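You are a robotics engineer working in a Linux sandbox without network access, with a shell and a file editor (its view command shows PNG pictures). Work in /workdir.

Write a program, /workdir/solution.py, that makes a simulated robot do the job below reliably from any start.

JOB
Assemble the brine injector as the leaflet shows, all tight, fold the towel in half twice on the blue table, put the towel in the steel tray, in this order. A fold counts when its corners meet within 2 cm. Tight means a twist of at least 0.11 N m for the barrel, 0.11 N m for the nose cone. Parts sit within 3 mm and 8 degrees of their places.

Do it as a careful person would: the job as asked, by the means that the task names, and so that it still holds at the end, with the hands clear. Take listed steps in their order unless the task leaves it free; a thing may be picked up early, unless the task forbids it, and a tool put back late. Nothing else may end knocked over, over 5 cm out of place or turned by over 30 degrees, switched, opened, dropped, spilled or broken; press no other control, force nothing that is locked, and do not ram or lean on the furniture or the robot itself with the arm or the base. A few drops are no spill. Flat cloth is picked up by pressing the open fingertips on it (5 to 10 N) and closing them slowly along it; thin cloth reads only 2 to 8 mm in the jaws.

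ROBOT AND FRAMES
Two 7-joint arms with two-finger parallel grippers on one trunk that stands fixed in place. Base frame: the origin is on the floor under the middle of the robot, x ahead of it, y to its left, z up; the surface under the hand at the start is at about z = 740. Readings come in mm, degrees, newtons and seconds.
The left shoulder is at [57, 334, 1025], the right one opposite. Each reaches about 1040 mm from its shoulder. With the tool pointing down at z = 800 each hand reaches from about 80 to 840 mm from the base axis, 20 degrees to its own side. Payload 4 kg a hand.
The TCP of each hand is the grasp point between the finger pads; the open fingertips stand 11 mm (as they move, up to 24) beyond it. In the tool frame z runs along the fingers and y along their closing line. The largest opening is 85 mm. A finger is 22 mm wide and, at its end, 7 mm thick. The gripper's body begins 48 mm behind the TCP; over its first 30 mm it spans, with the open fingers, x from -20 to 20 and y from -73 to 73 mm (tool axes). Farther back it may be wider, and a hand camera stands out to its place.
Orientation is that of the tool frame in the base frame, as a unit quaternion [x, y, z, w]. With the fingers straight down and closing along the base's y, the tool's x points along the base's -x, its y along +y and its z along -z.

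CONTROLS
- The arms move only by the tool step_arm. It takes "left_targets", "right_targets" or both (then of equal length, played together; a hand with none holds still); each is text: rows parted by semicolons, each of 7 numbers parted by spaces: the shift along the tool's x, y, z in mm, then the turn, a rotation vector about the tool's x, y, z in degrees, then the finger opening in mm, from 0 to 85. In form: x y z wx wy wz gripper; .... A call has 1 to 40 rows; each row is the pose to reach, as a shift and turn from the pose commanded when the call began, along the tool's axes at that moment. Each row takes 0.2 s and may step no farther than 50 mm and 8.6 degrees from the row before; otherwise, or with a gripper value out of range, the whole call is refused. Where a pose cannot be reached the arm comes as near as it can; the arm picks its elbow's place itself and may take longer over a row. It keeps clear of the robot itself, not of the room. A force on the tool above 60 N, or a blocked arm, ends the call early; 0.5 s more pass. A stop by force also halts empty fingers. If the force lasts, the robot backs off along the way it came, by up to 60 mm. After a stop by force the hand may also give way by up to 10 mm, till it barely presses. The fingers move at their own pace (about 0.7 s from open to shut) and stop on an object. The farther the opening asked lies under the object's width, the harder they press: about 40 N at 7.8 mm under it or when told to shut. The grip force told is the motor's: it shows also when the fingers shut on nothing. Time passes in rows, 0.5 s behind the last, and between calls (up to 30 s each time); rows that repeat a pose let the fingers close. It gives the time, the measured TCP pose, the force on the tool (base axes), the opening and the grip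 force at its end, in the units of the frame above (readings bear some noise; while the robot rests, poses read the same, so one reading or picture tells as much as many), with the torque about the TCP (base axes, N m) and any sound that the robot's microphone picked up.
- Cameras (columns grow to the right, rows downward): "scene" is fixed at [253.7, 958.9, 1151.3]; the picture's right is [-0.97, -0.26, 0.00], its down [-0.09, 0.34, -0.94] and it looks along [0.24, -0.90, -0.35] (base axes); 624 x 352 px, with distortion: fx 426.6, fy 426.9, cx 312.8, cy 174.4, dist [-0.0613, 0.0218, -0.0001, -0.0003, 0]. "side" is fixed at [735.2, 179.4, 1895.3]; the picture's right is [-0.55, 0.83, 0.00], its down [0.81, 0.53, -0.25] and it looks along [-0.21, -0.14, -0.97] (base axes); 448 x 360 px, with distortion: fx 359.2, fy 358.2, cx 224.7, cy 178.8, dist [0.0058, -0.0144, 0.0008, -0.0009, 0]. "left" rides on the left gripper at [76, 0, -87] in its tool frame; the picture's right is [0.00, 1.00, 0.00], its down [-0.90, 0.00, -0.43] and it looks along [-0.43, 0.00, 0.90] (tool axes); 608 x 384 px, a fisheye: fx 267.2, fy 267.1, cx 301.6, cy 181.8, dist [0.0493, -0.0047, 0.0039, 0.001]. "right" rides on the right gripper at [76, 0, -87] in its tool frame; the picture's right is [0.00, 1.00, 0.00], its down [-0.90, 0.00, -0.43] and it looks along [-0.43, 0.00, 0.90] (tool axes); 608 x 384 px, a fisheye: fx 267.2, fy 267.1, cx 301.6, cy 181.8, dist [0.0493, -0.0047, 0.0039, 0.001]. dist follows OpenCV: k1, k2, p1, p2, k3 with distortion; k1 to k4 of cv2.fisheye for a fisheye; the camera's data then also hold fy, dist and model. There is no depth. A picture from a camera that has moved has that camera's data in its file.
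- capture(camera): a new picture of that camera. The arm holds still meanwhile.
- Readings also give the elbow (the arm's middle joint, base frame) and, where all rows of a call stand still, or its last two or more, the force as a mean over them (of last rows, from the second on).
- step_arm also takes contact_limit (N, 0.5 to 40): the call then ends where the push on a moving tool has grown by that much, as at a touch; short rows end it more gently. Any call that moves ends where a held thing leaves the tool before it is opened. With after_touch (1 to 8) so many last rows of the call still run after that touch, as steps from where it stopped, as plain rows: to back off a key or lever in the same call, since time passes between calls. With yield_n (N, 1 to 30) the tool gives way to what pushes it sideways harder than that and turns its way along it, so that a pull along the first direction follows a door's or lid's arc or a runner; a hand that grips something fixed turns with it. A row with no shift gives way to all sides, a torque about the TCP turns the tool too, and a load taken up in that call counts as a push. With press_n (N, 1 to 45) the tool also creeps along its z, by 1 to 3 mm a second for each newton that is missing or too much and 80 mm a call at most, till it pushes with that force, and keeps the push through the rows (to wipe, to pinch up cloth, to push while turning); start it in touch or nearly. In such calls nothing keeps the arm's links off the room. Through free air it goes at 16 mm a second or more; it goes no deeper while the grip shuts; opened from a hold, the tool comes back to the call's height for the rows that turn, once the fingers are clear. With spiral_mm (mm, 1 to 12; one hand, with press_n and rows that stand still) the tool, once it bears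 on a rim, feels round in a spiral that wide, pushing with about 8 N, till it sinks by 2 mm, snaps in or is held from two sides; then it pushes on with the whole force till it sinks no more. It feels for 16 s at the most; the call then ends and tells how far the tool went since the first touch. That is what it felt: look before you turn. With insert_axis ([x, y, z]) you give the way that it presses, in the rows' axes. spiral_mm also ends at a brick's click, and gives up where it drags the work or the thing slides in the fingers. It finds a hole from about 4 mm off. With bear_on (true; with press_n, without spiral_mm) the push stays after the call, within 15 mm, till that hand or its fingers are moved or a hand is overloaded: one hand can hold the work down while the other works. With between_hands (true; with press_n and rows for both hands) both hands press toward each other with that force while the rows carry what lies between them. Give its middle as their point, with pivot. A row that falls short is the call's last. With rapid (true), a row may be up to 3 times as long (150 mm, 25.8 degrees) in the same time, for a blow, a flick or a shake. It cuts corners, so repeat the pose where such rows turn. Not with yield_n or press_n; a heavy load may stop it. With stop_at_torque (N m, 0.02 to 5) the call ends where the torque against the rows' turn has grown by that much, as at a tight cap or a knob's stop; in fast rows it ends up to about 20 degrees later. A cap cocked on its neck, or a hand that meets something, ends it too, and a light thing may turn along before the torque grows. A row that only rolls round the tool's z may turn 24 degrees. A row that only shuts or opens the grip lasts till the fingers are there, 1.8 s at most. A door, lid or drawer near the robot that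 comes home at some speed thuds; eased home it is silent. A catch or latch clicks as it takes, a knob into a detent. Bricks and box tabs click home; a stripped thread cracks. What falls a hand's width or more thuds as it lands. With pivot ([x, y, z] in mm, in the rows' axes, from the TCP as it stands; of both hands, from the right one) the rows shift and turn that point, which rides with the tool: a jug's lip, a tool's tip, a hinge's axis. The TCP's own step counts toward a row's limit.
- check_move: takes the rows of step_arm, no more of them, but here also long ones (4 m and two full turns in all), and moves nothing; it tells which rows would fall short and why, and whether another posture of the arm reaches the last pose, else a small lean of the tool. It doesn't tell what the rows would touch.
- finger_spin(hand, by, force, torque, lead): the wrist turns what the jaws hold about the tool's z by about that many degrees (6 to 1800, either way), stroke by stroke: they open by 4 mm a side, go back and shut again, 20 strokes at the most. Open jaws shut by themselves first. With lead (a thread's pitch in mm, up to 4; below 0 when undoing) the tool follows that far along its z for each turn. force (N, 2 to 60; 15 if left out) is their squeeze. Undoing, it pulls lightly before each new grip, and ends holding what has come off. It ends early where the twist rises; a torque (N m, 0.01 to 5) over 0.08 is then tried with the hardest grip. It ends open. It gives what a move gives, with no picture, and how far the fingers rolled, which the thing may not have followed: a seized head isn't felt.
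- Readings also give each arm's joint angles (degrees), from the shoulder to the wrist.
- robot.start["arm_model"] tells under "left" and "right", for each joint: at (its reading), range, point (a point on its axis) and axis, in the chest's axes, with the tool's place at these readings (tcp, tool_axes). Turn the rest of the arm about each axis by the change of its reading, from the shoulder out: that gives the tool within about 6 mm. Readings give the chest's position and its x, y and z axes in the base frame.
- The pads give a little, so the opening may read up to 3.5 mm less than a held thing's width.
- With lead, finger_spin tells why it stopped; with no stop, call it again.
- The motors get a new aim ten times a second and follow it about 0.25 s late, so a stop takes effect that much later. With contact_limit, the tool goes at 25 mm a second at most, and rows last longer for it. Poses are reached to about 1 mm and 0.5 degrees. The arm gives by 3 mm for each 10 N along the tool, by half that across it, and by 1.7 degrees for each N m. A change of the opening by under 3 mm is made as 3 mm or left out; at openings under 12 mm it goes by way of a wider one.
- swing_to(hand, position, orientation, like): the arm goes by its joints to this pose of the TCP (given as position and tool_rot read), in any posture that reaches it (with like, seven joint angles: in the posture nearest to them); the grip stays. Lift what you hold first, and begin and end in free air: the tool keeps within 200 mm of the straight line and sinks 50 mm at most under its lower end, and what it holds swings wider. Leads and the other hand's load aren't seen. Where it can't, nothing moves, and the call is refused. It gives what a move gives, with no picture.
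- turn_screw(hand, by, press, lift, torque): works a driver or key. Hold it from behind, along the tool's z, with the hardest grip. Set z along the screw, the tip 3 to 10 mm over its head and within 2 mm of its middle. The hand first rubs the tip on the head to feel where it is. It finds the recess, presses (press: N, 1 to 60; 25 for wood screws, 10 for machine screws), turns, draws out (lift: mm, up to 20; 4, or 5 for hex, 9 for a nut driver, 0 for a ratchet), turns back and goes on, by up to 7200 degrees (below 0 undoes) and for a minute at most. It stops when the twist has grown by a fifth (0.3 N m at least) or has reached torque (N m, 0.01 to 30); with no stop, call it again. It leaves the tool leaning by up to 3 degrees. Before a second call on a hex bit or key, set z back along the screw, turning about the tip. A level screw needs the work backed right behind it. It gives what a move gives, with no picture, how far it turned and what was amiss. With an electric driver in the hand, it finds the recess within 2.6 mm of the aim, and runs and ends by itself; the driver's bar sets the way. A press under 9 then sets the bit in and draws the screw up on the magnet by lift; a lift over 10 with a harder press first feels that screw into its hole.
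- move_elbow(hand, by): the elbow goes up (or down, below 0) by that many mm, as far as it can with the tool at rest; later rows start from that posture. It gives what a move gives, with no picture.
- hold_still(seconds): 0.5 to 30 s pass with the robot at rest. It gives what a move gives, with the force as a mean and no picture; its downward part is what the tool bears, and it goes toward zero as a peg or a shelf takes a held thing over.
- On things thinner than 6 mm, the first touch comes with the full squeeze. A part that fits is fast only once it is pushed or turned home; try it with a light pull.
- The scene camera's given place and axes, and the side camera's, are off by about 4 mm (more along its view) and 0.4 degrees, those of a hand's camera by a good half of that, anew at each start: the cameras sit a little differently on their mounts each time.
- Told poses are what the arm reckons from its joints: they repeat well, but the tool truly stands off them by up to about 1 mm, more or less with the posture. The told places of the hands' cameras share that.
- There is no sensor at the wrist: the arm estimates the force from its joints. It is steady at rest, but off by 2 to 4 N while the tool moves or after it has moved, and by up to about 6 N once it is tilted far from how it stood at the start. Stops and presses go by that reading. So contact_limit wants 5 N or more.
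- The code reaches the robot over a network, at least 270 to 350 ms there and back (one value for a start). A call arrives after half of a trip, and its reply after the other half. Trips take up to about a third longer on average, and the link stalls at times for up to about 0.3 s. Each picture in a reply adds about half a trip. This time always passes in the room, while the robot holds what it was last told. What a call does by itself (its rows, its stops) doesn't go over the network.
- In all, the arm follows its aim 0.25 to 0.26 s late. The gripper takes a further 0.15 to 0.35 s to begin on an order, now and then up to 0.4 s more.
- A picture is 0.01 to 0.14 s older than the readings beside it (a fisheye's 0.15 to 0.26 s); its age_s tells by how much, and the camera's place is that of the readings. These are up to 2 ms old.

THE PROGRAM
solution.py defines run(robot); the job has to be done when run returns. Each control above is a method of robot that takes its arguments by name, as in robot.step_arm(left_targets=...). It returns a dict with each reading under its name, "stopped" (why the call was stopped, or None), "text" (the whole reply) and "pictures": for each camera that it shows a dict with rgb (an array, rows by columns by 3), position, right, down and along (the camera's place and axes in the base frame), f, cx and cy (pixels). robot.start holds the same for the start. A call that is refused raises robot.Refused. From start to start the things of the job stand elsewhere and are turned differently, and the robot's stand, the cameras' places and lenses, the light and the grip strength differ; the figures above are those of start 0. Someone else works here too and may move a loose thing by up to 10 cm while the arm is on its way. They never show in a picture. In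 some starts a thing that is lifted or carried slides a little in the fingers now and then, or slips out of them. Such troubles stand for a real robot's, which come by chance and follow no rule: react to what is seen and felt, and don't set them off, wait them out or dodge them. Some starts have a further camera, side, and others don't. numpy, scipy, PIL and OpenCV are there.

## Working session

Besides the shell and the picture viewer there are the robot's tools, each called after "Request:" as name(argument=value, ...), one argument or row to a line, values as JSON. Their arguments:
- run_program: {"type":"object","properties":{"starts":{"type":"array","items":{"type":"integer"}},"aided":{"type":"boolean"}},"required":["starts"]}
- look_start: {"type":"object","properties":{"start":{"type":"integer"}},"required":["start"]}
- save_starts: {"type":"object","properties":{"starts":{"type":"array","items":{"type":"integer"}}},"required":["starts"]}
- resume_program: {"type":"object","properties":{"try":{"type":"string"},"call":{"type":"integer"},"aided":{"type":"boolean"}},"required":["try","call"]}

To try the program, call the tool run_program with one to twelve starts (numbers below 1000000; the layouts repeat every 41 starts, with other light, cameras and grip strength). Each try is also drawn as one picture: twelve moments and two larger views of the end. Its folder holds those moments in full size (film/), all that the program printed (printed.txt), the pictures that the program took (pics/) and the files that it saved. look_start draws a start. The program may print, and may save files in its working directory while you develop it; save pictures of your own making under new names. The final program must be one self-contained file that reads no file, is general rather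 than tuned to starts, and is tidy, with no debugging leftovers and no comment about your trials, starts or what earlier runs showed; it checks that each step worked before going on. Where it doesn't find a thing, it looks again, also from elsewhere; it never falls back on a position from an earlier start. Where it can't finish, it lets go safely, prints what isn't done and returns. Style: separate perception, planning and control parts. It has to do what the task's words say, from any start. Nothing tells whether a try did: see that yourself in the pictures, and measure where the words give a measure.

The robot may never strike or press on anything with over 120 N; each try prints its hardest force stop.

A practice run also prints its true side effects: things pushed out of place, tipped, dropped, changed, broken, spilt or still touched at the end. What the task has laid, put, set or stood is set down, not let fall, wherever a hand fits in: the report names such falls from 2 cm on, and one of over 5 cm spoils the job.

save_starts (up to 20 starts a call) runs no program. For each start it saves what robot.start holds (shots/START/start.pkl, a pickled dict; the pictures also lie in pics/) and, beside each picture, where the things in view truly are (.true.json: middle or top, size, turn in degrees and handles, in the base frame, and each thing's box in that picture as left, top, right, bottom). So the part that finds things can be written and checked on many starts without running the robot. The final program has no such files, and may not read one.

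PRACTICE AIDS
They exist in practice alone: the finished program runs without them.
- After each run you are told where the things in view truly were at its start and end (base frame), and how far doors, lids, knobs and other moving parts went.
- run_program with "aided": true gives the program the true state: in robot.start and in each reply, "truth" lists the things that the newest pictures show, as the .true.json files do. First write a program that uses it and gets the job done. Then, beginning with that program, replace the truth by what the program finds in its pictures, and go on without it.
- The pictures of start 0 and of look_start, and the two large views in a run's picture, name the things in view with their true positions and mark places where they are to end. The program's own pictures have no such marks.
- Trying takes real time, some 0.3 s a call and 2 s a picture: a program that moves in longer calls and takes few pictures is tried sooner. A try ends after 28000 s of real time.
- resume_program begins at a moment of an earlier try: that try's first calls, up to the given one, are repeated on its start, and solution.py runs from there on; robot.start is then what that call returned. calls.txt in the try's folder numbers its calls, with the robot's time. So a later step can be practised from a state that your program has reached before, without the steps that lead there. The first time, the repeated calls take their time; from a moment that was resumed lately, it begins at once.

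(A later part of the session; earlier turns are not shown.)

View /workdir/tmp/a.png

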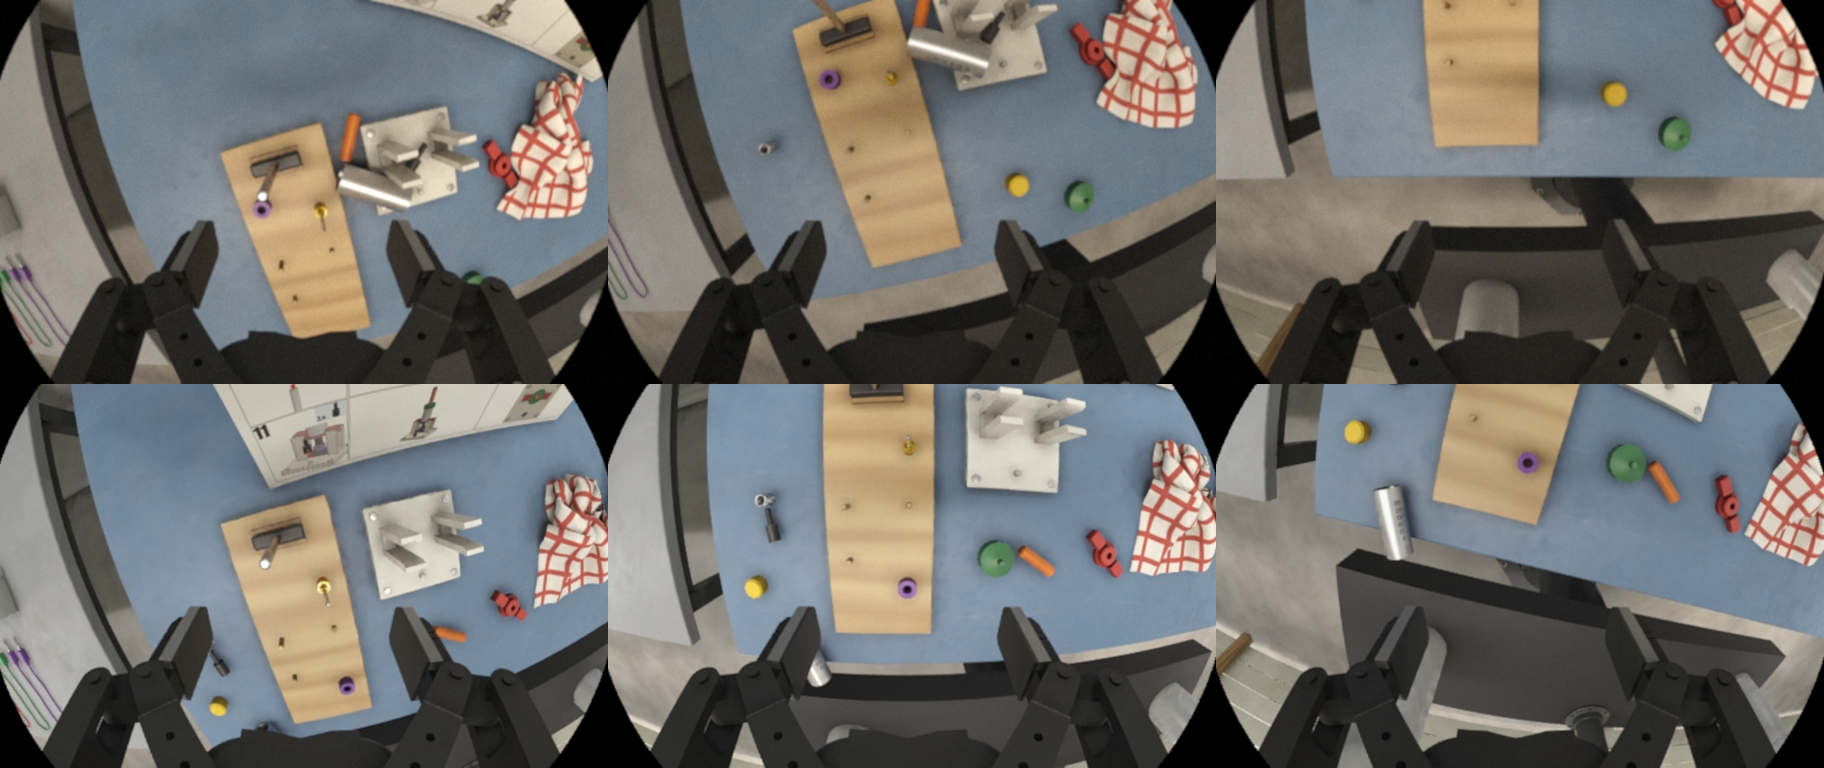

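```bash
cd /workdir && ls -la . src exp tools tmp | head -120 && wc -l src/*.py
```

```text
.:
total 100
drwxr-xr-x 11 agent agent  4096 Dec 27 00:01 .
drwxr-xr-x 22 root  root   4096 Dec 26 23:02 ..
drwxr-xr-x  2 agent agent  4096 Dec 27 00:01 __pycache__
drwxr-xr-x  2 agent agent  4096 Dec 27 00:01 exp
drwxr-xr-x  2 agent agent  4096 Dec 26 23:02 pics
drwxr-xr-x 20 agent agent  4096 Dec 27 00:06 runs
drwxr-xr-x 22 agent agent  4096 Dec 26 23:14 shots
-rw-r--r--  1 agent agent 51797 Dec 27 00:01 solution.py
drwxr-xr-x  2 agent agent  4096 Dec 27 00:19 src
drwxr-xr-x  3 agent agent  4096 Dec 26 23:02 start0
drwxr-xr-x  3 agent agent  4096 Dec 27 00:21 tmp
drwxr-xr-x  2 agent agent  4096 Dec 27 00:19 tools

exp:
total 32
drwxr-xr-x  2 agent agent 4096 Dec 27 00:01 .
drwxr-xr-x 11 agent agent 4096 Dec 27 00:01 ..
-rw-r--r--  1 agent agent 2073 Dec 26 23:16 base0.py
-rw-r--r--  1 agent agent 3002 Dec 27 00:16 dbg.py
-rw-r--r--  1 agent agent 1090 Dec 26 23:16 e1.py
-rw-r--r--  1 agent agent 2134 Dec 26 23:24 e2.py
-rw-r--r--  1 agent agent 2486 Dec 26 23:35 e3.py
-rw-r--r--  1 agent agent 3198 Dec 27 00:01 e4.py

src:
total 88
drwxr-xr-x  2 agent agent 4096 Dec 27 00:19 .
drwxr-xr-x 11 agent agent 4096 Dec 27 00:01 ..
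-rw-r--r--  1 agent agent 2689 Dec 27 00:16 a_geom.py
-rw-r--r--  1 agent agent 5125 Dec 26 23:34 b_kin.py
-rw-r--r--  1 agent agent 3311 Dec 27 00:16 c_shapes.py
-rw-r--r--  1 agent agent 3238 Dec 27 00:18 c_things.py
-rw-r--r--  1 agent agent 7792 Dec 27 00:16 d_view.py
-rw-r--r--  1 agent agent 9582 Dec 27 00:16 e_fit.py
-rw-r--r--  1 agent agent 5433 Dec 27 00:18 f_furniture.py
-rw-r--r--  1 agent agent 8620 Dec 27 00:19 g_parts.py
-rw-r--r--  1 agent agent 9209 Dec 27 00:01 h_plan.py
-rw-r--r--  1 agent agent 4216 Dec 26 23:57 i_control.py

tmp:
total 15500
drwxr-xr-x  3 agent agent    4096 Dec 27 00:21 .
drwxr-xr-x 11 agent agent    4096 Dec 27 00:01 ..
-rw-r--r--  1 agent agent 1957554 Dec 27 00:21 a.png
-rw-r--r--  1 agent agent  819701 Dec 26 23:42 b.png
-rw-r--r--  1 agent agent    2259 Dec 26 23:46 ba.py
-rw-r--r--  1 agent agent    1295 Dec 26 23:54 ba2.py
-rw-r--r--  1 agent agent    3974 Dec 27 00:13 cal.pkl
-rw-r--r--  1 agent agent     738 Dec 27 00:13 cal.py
-rw-r--r--  1 agent agent     519 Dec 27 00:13 cal2.py
-rw-r--r--  1 agent agent     908 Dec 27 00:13 cal3.py
-rw-r--r--  1 agent agent    1613 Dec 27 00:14 col.py
drwxr-xr-x  2 agent agent    4096 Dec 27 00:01 fake
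-rw-r--r--  1 agent agent    9949 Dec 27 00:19 furn5.pkl
-rw-r--r--  1 agent agent 1814779 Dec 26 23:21 leaf0.png
-rw-r--r--  1 agent agent 1640652 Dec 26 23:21 leaf1.png
-rw-r--r--  1 agent agent 1540356 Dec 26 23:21 leaf2.png
-rw-r--r--  1 agent agent 3958649 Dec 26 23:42 m.png
-rw-r--r--  1 agent agent 4003171 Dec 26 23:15 m2.png
-rw-r--r--  1 agent agent    1549 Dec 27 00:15 mounts5.pkl
-rw-r--r--  1 agent agent    1014 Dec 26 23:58 t1.py
-rw-r--r--  1 agent agent     986 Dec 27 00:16 t2.py
-rw-r--r--  1 agent agent    1472 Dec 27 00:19 t3.py
-rw-r--r--  1 agent agent    2890 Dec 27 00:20 things5_0.pkl
-rw-r--r--  1 agent agent    2890 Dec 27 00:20 things5_10.pkl
-rw-r--r--  1 agent agent    2890 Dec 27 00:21 things5_12.pkl
-rw-r--r--  1 agent agent    2890 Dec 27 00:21 things5_14.pkl
-rw-r--r--  1 agent agent    2890 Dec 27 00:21 things5_16.pkl
-rw-r--r--  1 agent agent    2890 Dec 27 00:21 things5_19.pkl
-rw-r--r--  1 agent agent    2890 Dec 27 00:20 things5_2.pkl
-rw-r--r--  1 agent agent    2890 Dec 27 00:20 things5_3.pkl
-rw-r--r--  1 agent agent    2890 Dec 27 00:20 things5_4.pkl
-rw-r--r--  1 agent agent    2890 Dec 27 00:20 things5_5.pkl
-rw-r--r--  1 agent agent    2890 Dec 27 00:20 things5_7.pkl
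-rw-r--r--  1 agent agent    2890 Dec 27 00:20 things5_9.pkl

tools:
total 36
drwxr-xr-x  2 agent agent 4096 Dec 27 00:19 .
drwxr-xr-x 11 agent agent 4096 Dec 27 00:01 ..
-rwxr-xr-x  1 agent agent  177 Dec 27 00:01 build.sh
-rw-r--r--  1 agent agent 4907 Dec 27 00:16 common.py
-rw-r--r--  1 agent agent 2428 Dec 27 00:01 fake.py
-rw-r--r--  1 agent agent  879 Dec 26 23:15 mont.py
-rwxr-xr-x  1 agent agent  163 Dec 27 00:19 par.sh
-rw-r--r--  1 agent agent  602 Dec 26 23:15 truth.py
   99 src/a_geom.py
   95 src/b_kin.py
   87 src/c_shapes.py
   68 src/c_things.py
  154 src/d_view.py
  183 src/e_fit.py
   99 src/f_furniture.py
  155 src/g_parts.py
  175 src/h_plan.py
   89 src/i_control.py
 1204 total
```

```bash
cd /workdir && cat src/a_geom.py src/b_kin.py src/c_shapes.py src/c_things.py
```

```text
import copy
import dataclasses
import functools
import itertools
import math

import cv2
import numpy as np
from scipy import ndimage, optimize
from scipy.spatial.transform import Rotation

# ---------------------------------------------------------------------------
# Geometry (millimetres and degrees throughout)
# ---------------------------------------------------------------------------

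X, Y, Z = np.eye(3)


def vec(*values):
    return np.array(values, float)


def unit(v):
    v = np.asarray(v, float)
    return v / max(np.linalg.norm(v), 1e-12)


def norm(v):
    return float(np.linalg.norm(v))


def wrap(angle, period=360.0):
    return (angle + period / 2) % period - period / 2


def heading(angle):
    """The level unit vector at this angle from the base's x."""
    return vec(math.cos(math.radians(angle)), math.sin(math.radians(angle)), 0)


def bearing(v):
    return math.degrees(math.atan2(v[1], v[0]))


def turn(axis, angle):
    return Rotation.from_rotvec(unit(axis) * math.radians(angle)).as_matrix()


def rotvec(R):
    return Rotation.from_matrix(R).as_rotvec(degrees=True)


def from_rotvec(w):
    return Rotation.from_rotvec(np.asarray(w, float), degrees=True).as_matrix()


def angle_between(a, b):
    return math.degrees(math.acos(np.clip(unit(a) @ unit(b), -1, 1)))


def align(a, b):
    """The least rotation that takes direction a to direction b."""
    axis = np.cross(unit(a), unit(b))
    return np.eye(3) if norm(axis) < 1e-9 else turn(axis, angle_between(a, b))


def down(yaw=0.0, pitch=0.0):
    """Tool orientation: fingers down, the camera looking towards yaw; pitch swings the fingers that way."""
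    return turn(Z, yaw) @ turn(Y, -pitch) @ np.diag([-1.0, 1.0, -1.0])


class Pose:
    def __init__(self, p, R=None):
        self.p = np.array(p, float)
        self.R = np.eye(3) if R is None else np.array(R, float)

    def __matmul__(self, other):
        if isinstance(other, Pose):
            return Pose(self.p + self.R @ other.p, self.R @ other.R)
        return np.asarray(other, float) @ self.R.T + self.p

    def inverse(self):
        return Pose(-self.R.T @ self.p, self.R.T)

    def shifted(self, shift):
        return Pose(self.p + shift, self.R)

    def turned(self, R, about=None):
        about = self.p if about is None else about
        return Pose(about + R @ (self.p - about), R @ self.R)

    def towards(self, other, share):
        w = rotvec(self.R.T @ other.R)
        return Pose(self.p + share * (other.p - self.p), self.R @ from_rotvec(share * w))

    def gap(self, other):
        """Distance and angle to another pose."""
        return norm(other.p - self.p), norm(rotvec(self.R.T @ other.R))


def turns(axes, angles):
    """Rotation matrices for arrays of unit axes and angles."""
    return Rotation.from_rotvec(axes * np.asarray(angles, float)[..., None], degrees=True).as_matrix()


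def signed_angles(a, b, axis):
    return np.degrees(np.arctan2((np.cross(a, b) * axis).sum(-1), (a * b).sum(-1)))


def units(v):
    return v / np.maximum(np.linalg.norm(v, axis=-1, keepdims=True), 1e-9)


class Kinematics:
    """One arm: shoulder, elbow and wrist, with the elbow free to swivel."""

    SWIVELS = np.arange(-100.0, 101.0, 5.0)

    def __init__(self, start, name):
        model = start["arm_model"][name]
        chest = Pose(start["chest position"], Rotation.from_matrix(np.array(start["chest axes"]).T).as_matrix())
        self.at = np.array(model["at"], float)
        self.limits = np.array(model["range"], float)
        self.points = chest @ model["point"]
        self.axes = units(np.array(model["axis"], float) @ chest.R.T)
        self.tool = chest @ Pose(model["tcp"], Rotation.from_matrix(np.array(model["tool_axes"]).T).as_matrix())
        shoulder, elbow, wrist = self.points[[1, 3, 5]]
        self.shoulder = vec(*self.points[0, :2], shoulder[2])
        self.outward = np.sign(shoulder[1])
        self.upper, self.fore, self.hand = norm(elbow - shoulder), norm(wrist - elbow), norm(self.tool.p - wrist)
        links = [Z, unit(elbow - shoulder), unit(wrist - elbow), self.tool.R[:, 2]]
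        self.senses = np.ones(7)
        self.senses[::2] = [np.sign(self.axes[2 * i] @ links[i]) for i in range(4)]
        self.senses[1::2] = [np.sign(self.axes[2 * i + 1] @ np.cross(links[i], links[i + 1])) for i in range(3)]
        self.zero = np.zeros(7)
        self.zero = self.at - self._angles(*(v[None] for v in links[1:3]), self.tool.R[None], 1.0)[0]

    def _angles(self, upper, fore, R, flip):
        """Joint angles from the directions of the links."""
        hand = R[..., 2] + 0 * fore
        hinges = [units(np.cross(Z, upper)), units(np.cross(upper, fore)), flip * units(np.cross(fore, hand))]
        angles = [signed_angles(Y, hinges[0], Z), signed_angles(Z, upper, hinges[0]),
                  signed_angles(hinges[0], hinges[1], upper), signed_angles(upper, fore, hinges[1]),
                  signed_angles(hinges[1], hinges[2], fore), signed_angles(fore, hand, hinges[2]),
                  signed_angles(hinges[2], R[..., 1], hand)]
        return wrap(np.stack(angles, -1) * self.senses + self.zero)

    def forward(self, joints):
        """Tool positions, tool orientations and the (shoulder, elbow, wrist) points for rows of joint angles."""
        joints = np.atleast_2d(joints)
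        R, p = np.tile(np.eye(3), (len(joints), 1, 1)), np.zeros((len(joints), 3))
        skeleton = []
        for i in range(7):
            if i % 2:
                skeleton.append(R @ self.points[i] + p)
            step = turns(self.axes[i], joints[:, i] - self.at[i])
            p = p + np.einsum("nij,nj->ni", R, self.points[i] - step @ self.points[i])
            R = R @ step
        return R @ self.tool.p + p, R @ self.tool.R, np.stack(skeleton, 1)

    def postures(self, poses):
        """For each pose, the joint angles of all swivels and both wrist flips, and what each costs (inf: no such)."""
        R = np.array([pose.R for pose in poses])[:, None]
        reach = np.array([pose.p for pose in poses]) - self.hand * R[:, 0, :, 2] - self.shoulder
        span = np.linalg.norm(reach, axis=-1, keepdims=True)
        along = reach / span
        aside = units(np.cross(Z, along))
        above = np.cross(along, aside)
        lead = (self.upper ** 2 - self.fore ** 2 + span ** 2) / (2 * span)
        radius = np.sqrt(np.maximum(self.upper ** 2 - lead ** 2, 1.0))
        swivel = np.radians(self.SWIVELS)[None, :, None]
        elbow = (lead * along)[:, None] + radius[:, None] * (
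            np.cos(swivel) * above[:, None] + np.sin(swivel) * self.outward * aside[:, None])
        upper, fore = units(elbow), units(reach[:, None] - elbow)
        joints = np.concatenate([self._angles(upper, fore, R, flip) for flip in (1.0, -1.0)], 1)
        room = np.minimum(joints - self.limits[:, 0], self.limits[:, 1] - joints)
        cost = (np.maximum(1 - (room - 3) / vec(25, 20, 25, 25, 35, 14, 25), 0) ** 2).sum(-1) * 3
        cost += ((np.tile(self.SWIVELS, 2) - 15) / 45) ** 2
        cost += 3 * np.maximum(1 - np.abs(joints[..., 5]) / 30, 0) ** 2 + 0.7 * (joints[..., 5] < 0)
        cost += 2 * np.maximum(1 - joints[..., 1] / 15, 0) ** 2
        cost[(room.min(-1) < 3) | (span > self.upper + self.fore - 4)] = np.inf
        return joints, cost

    def best_posture(self, poses, near=None):
        """Joint angles for each of these neighbouring poses, all in one posture, and its cost."""
        joints, cost = self.postures(poses)
        total = cost.max(0)
        if len(poses) > 1:
            total[np.abs(np.diff(joints, axis=0)).max((0, 2)) > 100] = np.inf
        if near is not None:
            total = total + np.abs(joints[0] - near).max(-1) / 200
        best = int(np.argmin(total))
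        return joints[:, best], float(total[best])



def spaced(low, high, step):
    """Evenly spaced values from low to high, at most a step apart."""
    return np.linspace(low, high, int(math.ceil(abs(high - low) / step)) + 1)


def lattice(*axes):
    return np.stack(np.meshgrid(*axes, indexing="ij"), -1).reshape(-1, len(axes)).astype(float)


class Box:
    colour = None

    def __init__(self, low, high):
        self.low, self.high = np.minimum(low, high).astype(float), np.maximum(low, high).astype(float)
        self.vertices = lattice(*zip(self.low, self.high))
        self.skin = lattice(*np.linspace(self.low, self.high, 5).T)

    def distance(self, points):
        q = np.abs(points - (self.low + self.high) / 2) - (self.high - self.low) / 2
        return np.linalg.norm(np.maximum(q, 0), axis=-1) + np.minimum(q.max(-1), 0)

    def samples(self, step):
        return lattice(*(spaced(low, high, step) for low, high in zip(self.low, self.high)))


class Lathe:
    """A convex solid of revolution about z, given by (radius, height) rings."""

    CIRCLE = np.array([heading(a) for a in np.arange(0, 360, 7.5)])

    def __init__(self, *rings, at=(0.0, 0.0), colour=None):
        self.colour = colour
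        self.radii, self.heights = np.array(rings, float).T
        self.at = vec(*at, 0)
        self.vertices = self.skin = np.concatenate([self.at + r * self.CIRCLE + z * Z for r, z in rings])

    def distance(self, points):
        q = points - self.at
        radial = np.hypot(q[..., 0], q[..., 1]) - np.interp(q[..., 2], self.heights, self.radii)
        axial = np.maximum(self.heights[0] - q[..., 2], q[..., 2] - self.heights[-1])
        return np.hypot(np.maximum(radial, 0), np.maximum(axial, 0)) + np.minimum(np.maximum(radial, axial), 0)

    def samples(self, step):
        return np.concatenate([self.at + np.interp(z, self.heights, self.radii) * self.CIRCLE[::6] + z * Z
                               for z in spaced(self.heights[0], self.heights[-1], step)])


class Shape:
    """A union of convex pieces."""

    def __init__(self, *pieces):
        self.pieces = pieces
        self.vertices = np.concatenate([piece.vertices for piece in pieces])
        low, high = self.vertices.min(0), self.vertices.max(0)
        self.middle, self.height = (low + high) / 2, high[2]
        self.extent = np.linalg.norm(self.vertices - self.middle, axis=1).max()

    def distance(self, points):
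        return np.min([piece.distance(points) for piece in self.pieces], axis=0)

    def samples(self, step=10.0):
        return np.concatenate([piece.samples(step) for piece in self.pieces])


class Body:
    """A shape at a pose. With play (three mm, three degrees, in the axes of frame) a fit may correct the pose."""

    def __init__(self, shape, pose, play=(0,) * 6, frame=None, colour=None):
        self.shape, self.pose, self.colour = shape, pose, colour
        self.play = np.array(play, float)
        self.frame = frame or Pose(pose @ shape.middle)

    @property
    def middle(self):
        return self.pose @ self.shape.middle

    @property
    def axis(self):
        return self.pose.R[:, 2]

    def distance(self, points):
        return self.shape.distance(self.pose.inverse() @ points)

    def at(self, pose, play=(0,) * 6, frame=None):
        return Body(self.shape, pose, play, frame, self.colour)


# ---------------------------------------------------------------------------
# The hand and the things of the job. Parts are given upright, as assembled, with z = 0 at their lower end.
# ---------------------------------------------------------------------------

TABLE_Z = 740.0
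CAMERA = Pose(vec(76, 0, -87), turn(Y, -25.73) @ turn(Z, 90))


def fingertip(opening):
    """How far the fingertips stand beyond the TCP."""
    return math.sqrt(57.15 ** 2 - (opening / 2 - 5.4) ** 2) - 32.5


def hand_shape(opening):
    """The parts of a hand that can hide things from a camera."""
    half, tip = opening / 2, fingertip(opening)
    sides = [box for s in (-1, 1) for box in (
        Box((-11.5, s * half, tip - 38), (11.5, s * (half + 7.5), tip + 0.5)),
        Box((-9.5, s * half, tip - 38), (9.5, s * (half + 13), tip - 6)),
        Box((-19, s * half, tip - 62), (19, s * (half + 34), tip - 35)))]
    return Shape(*sides, Box((-20, -45, -100), (20, 45, -47)), Lathe((45, -310), (40, -100)),
                 Box((62, -20, -118), (100, 20, -92)))


def on_table(x, y, yaw=0.0):
    return Pose(vec(x, y, TABLE_Z), turn(Z, yaw))


TABLE = Body(Shape(Box((-1500, -1500, -200), (1500, 1500, 0))), on_table(0, 0))
TABLE_TOP = Shape(Box((-350, -625, -1), (350, 625, 0)))
STAND = Shape(Box((-70, -55, 0), (40, 55, 12)),
              *(Box((8.6 * i, 22 * j, 12), (16.1 * i, 42 * j, 82.5)) for i in (-1, 1) for j in (-1, 1)))
BOARD = Shape(Box((-155, -60, 0), (155, 60, 10)))
TRAY = Shape(Box((-127, -107, 0), (127, 107, 25)))
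LEAFLET_LEAN = turn(Y, -63)
LEAFLET = Shape(Box((0, -212, -4), (298, 212, 2)))


@dataclasses.dataclass(eq=False)
class Part:
    name: str
    colour: str
    pieces: tuple
    bore: float = 0.0  # radius of a blind hole in the lower end
    either_way_up: bool = False
    wings: bool = False  # it has a side, along its y, that has to line up with the forks

    def __post_init__(self):
        self.shape = Shape(*self.pieces)

    def at(self, pose, play=(0,) * 6, frame=None):
        return Body(self.shape, pose, play, frame, self.colour)


PLUNGER = Part("plunger", "black", (Box((-8, -28, 0), (8, 28, 14)), Lathe((4, 14), (4, 119), colour="steel")), wings=True)
COLLAR = Part("dose collar", "purple", (Lathe((10.5, 0), (10.5, 14)),), either_way_up=True)
SPRING = Part("return spring", "steel", (Lathe((6.8, 0), (6.8, 28)),), either_way_up=True)
CAP = Part("winged cap", "red", (Lathe((18, 0), (18, 6)), Lathe((12.5, 6), (12.5, 15)),
                                 Box((-8, 17, 0), (8, 40, 14)), Box((-8, -17, 0), (8, -40, 14))), wings=True)
PISTON = Part("piston", "yellow", (Lathe((13, 0), (13, 16), (10.3, 19)),), bore=4)
BARREL = Part("barrel", "steel", (Lathe((16.5, 0), (16.5, 80)),), either_way_up=True)
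CONE = Part("nose cone", "green", (Lathe((20.5, 0), (20.5, 14), (4.5, 24)), Lathe((3.5, 24), (3.5, 32))))
NEEDLE = Part("needle", "brass", (Lathe((7, 0), (7, 16), (3, 20)), Lathe((1.7, 20), (1.7, 62), colour="steel")))
GUARD = Part("needle guard", "orange", (Lathe((7, 0), (7, 51), (5, 53)),), bore=4)
NOZZLE = Part("wide nozzle", "black", (Lathe((7.5, 0), (7.5, 21)), Lathe((3.25, 21), (3.25, 40))))
PARTS = (PLUNGER, COLLAR, SPRING, CAP, PISTON, BARREL, CONE, NEEDLE, GUARD, NOZZLE)
```

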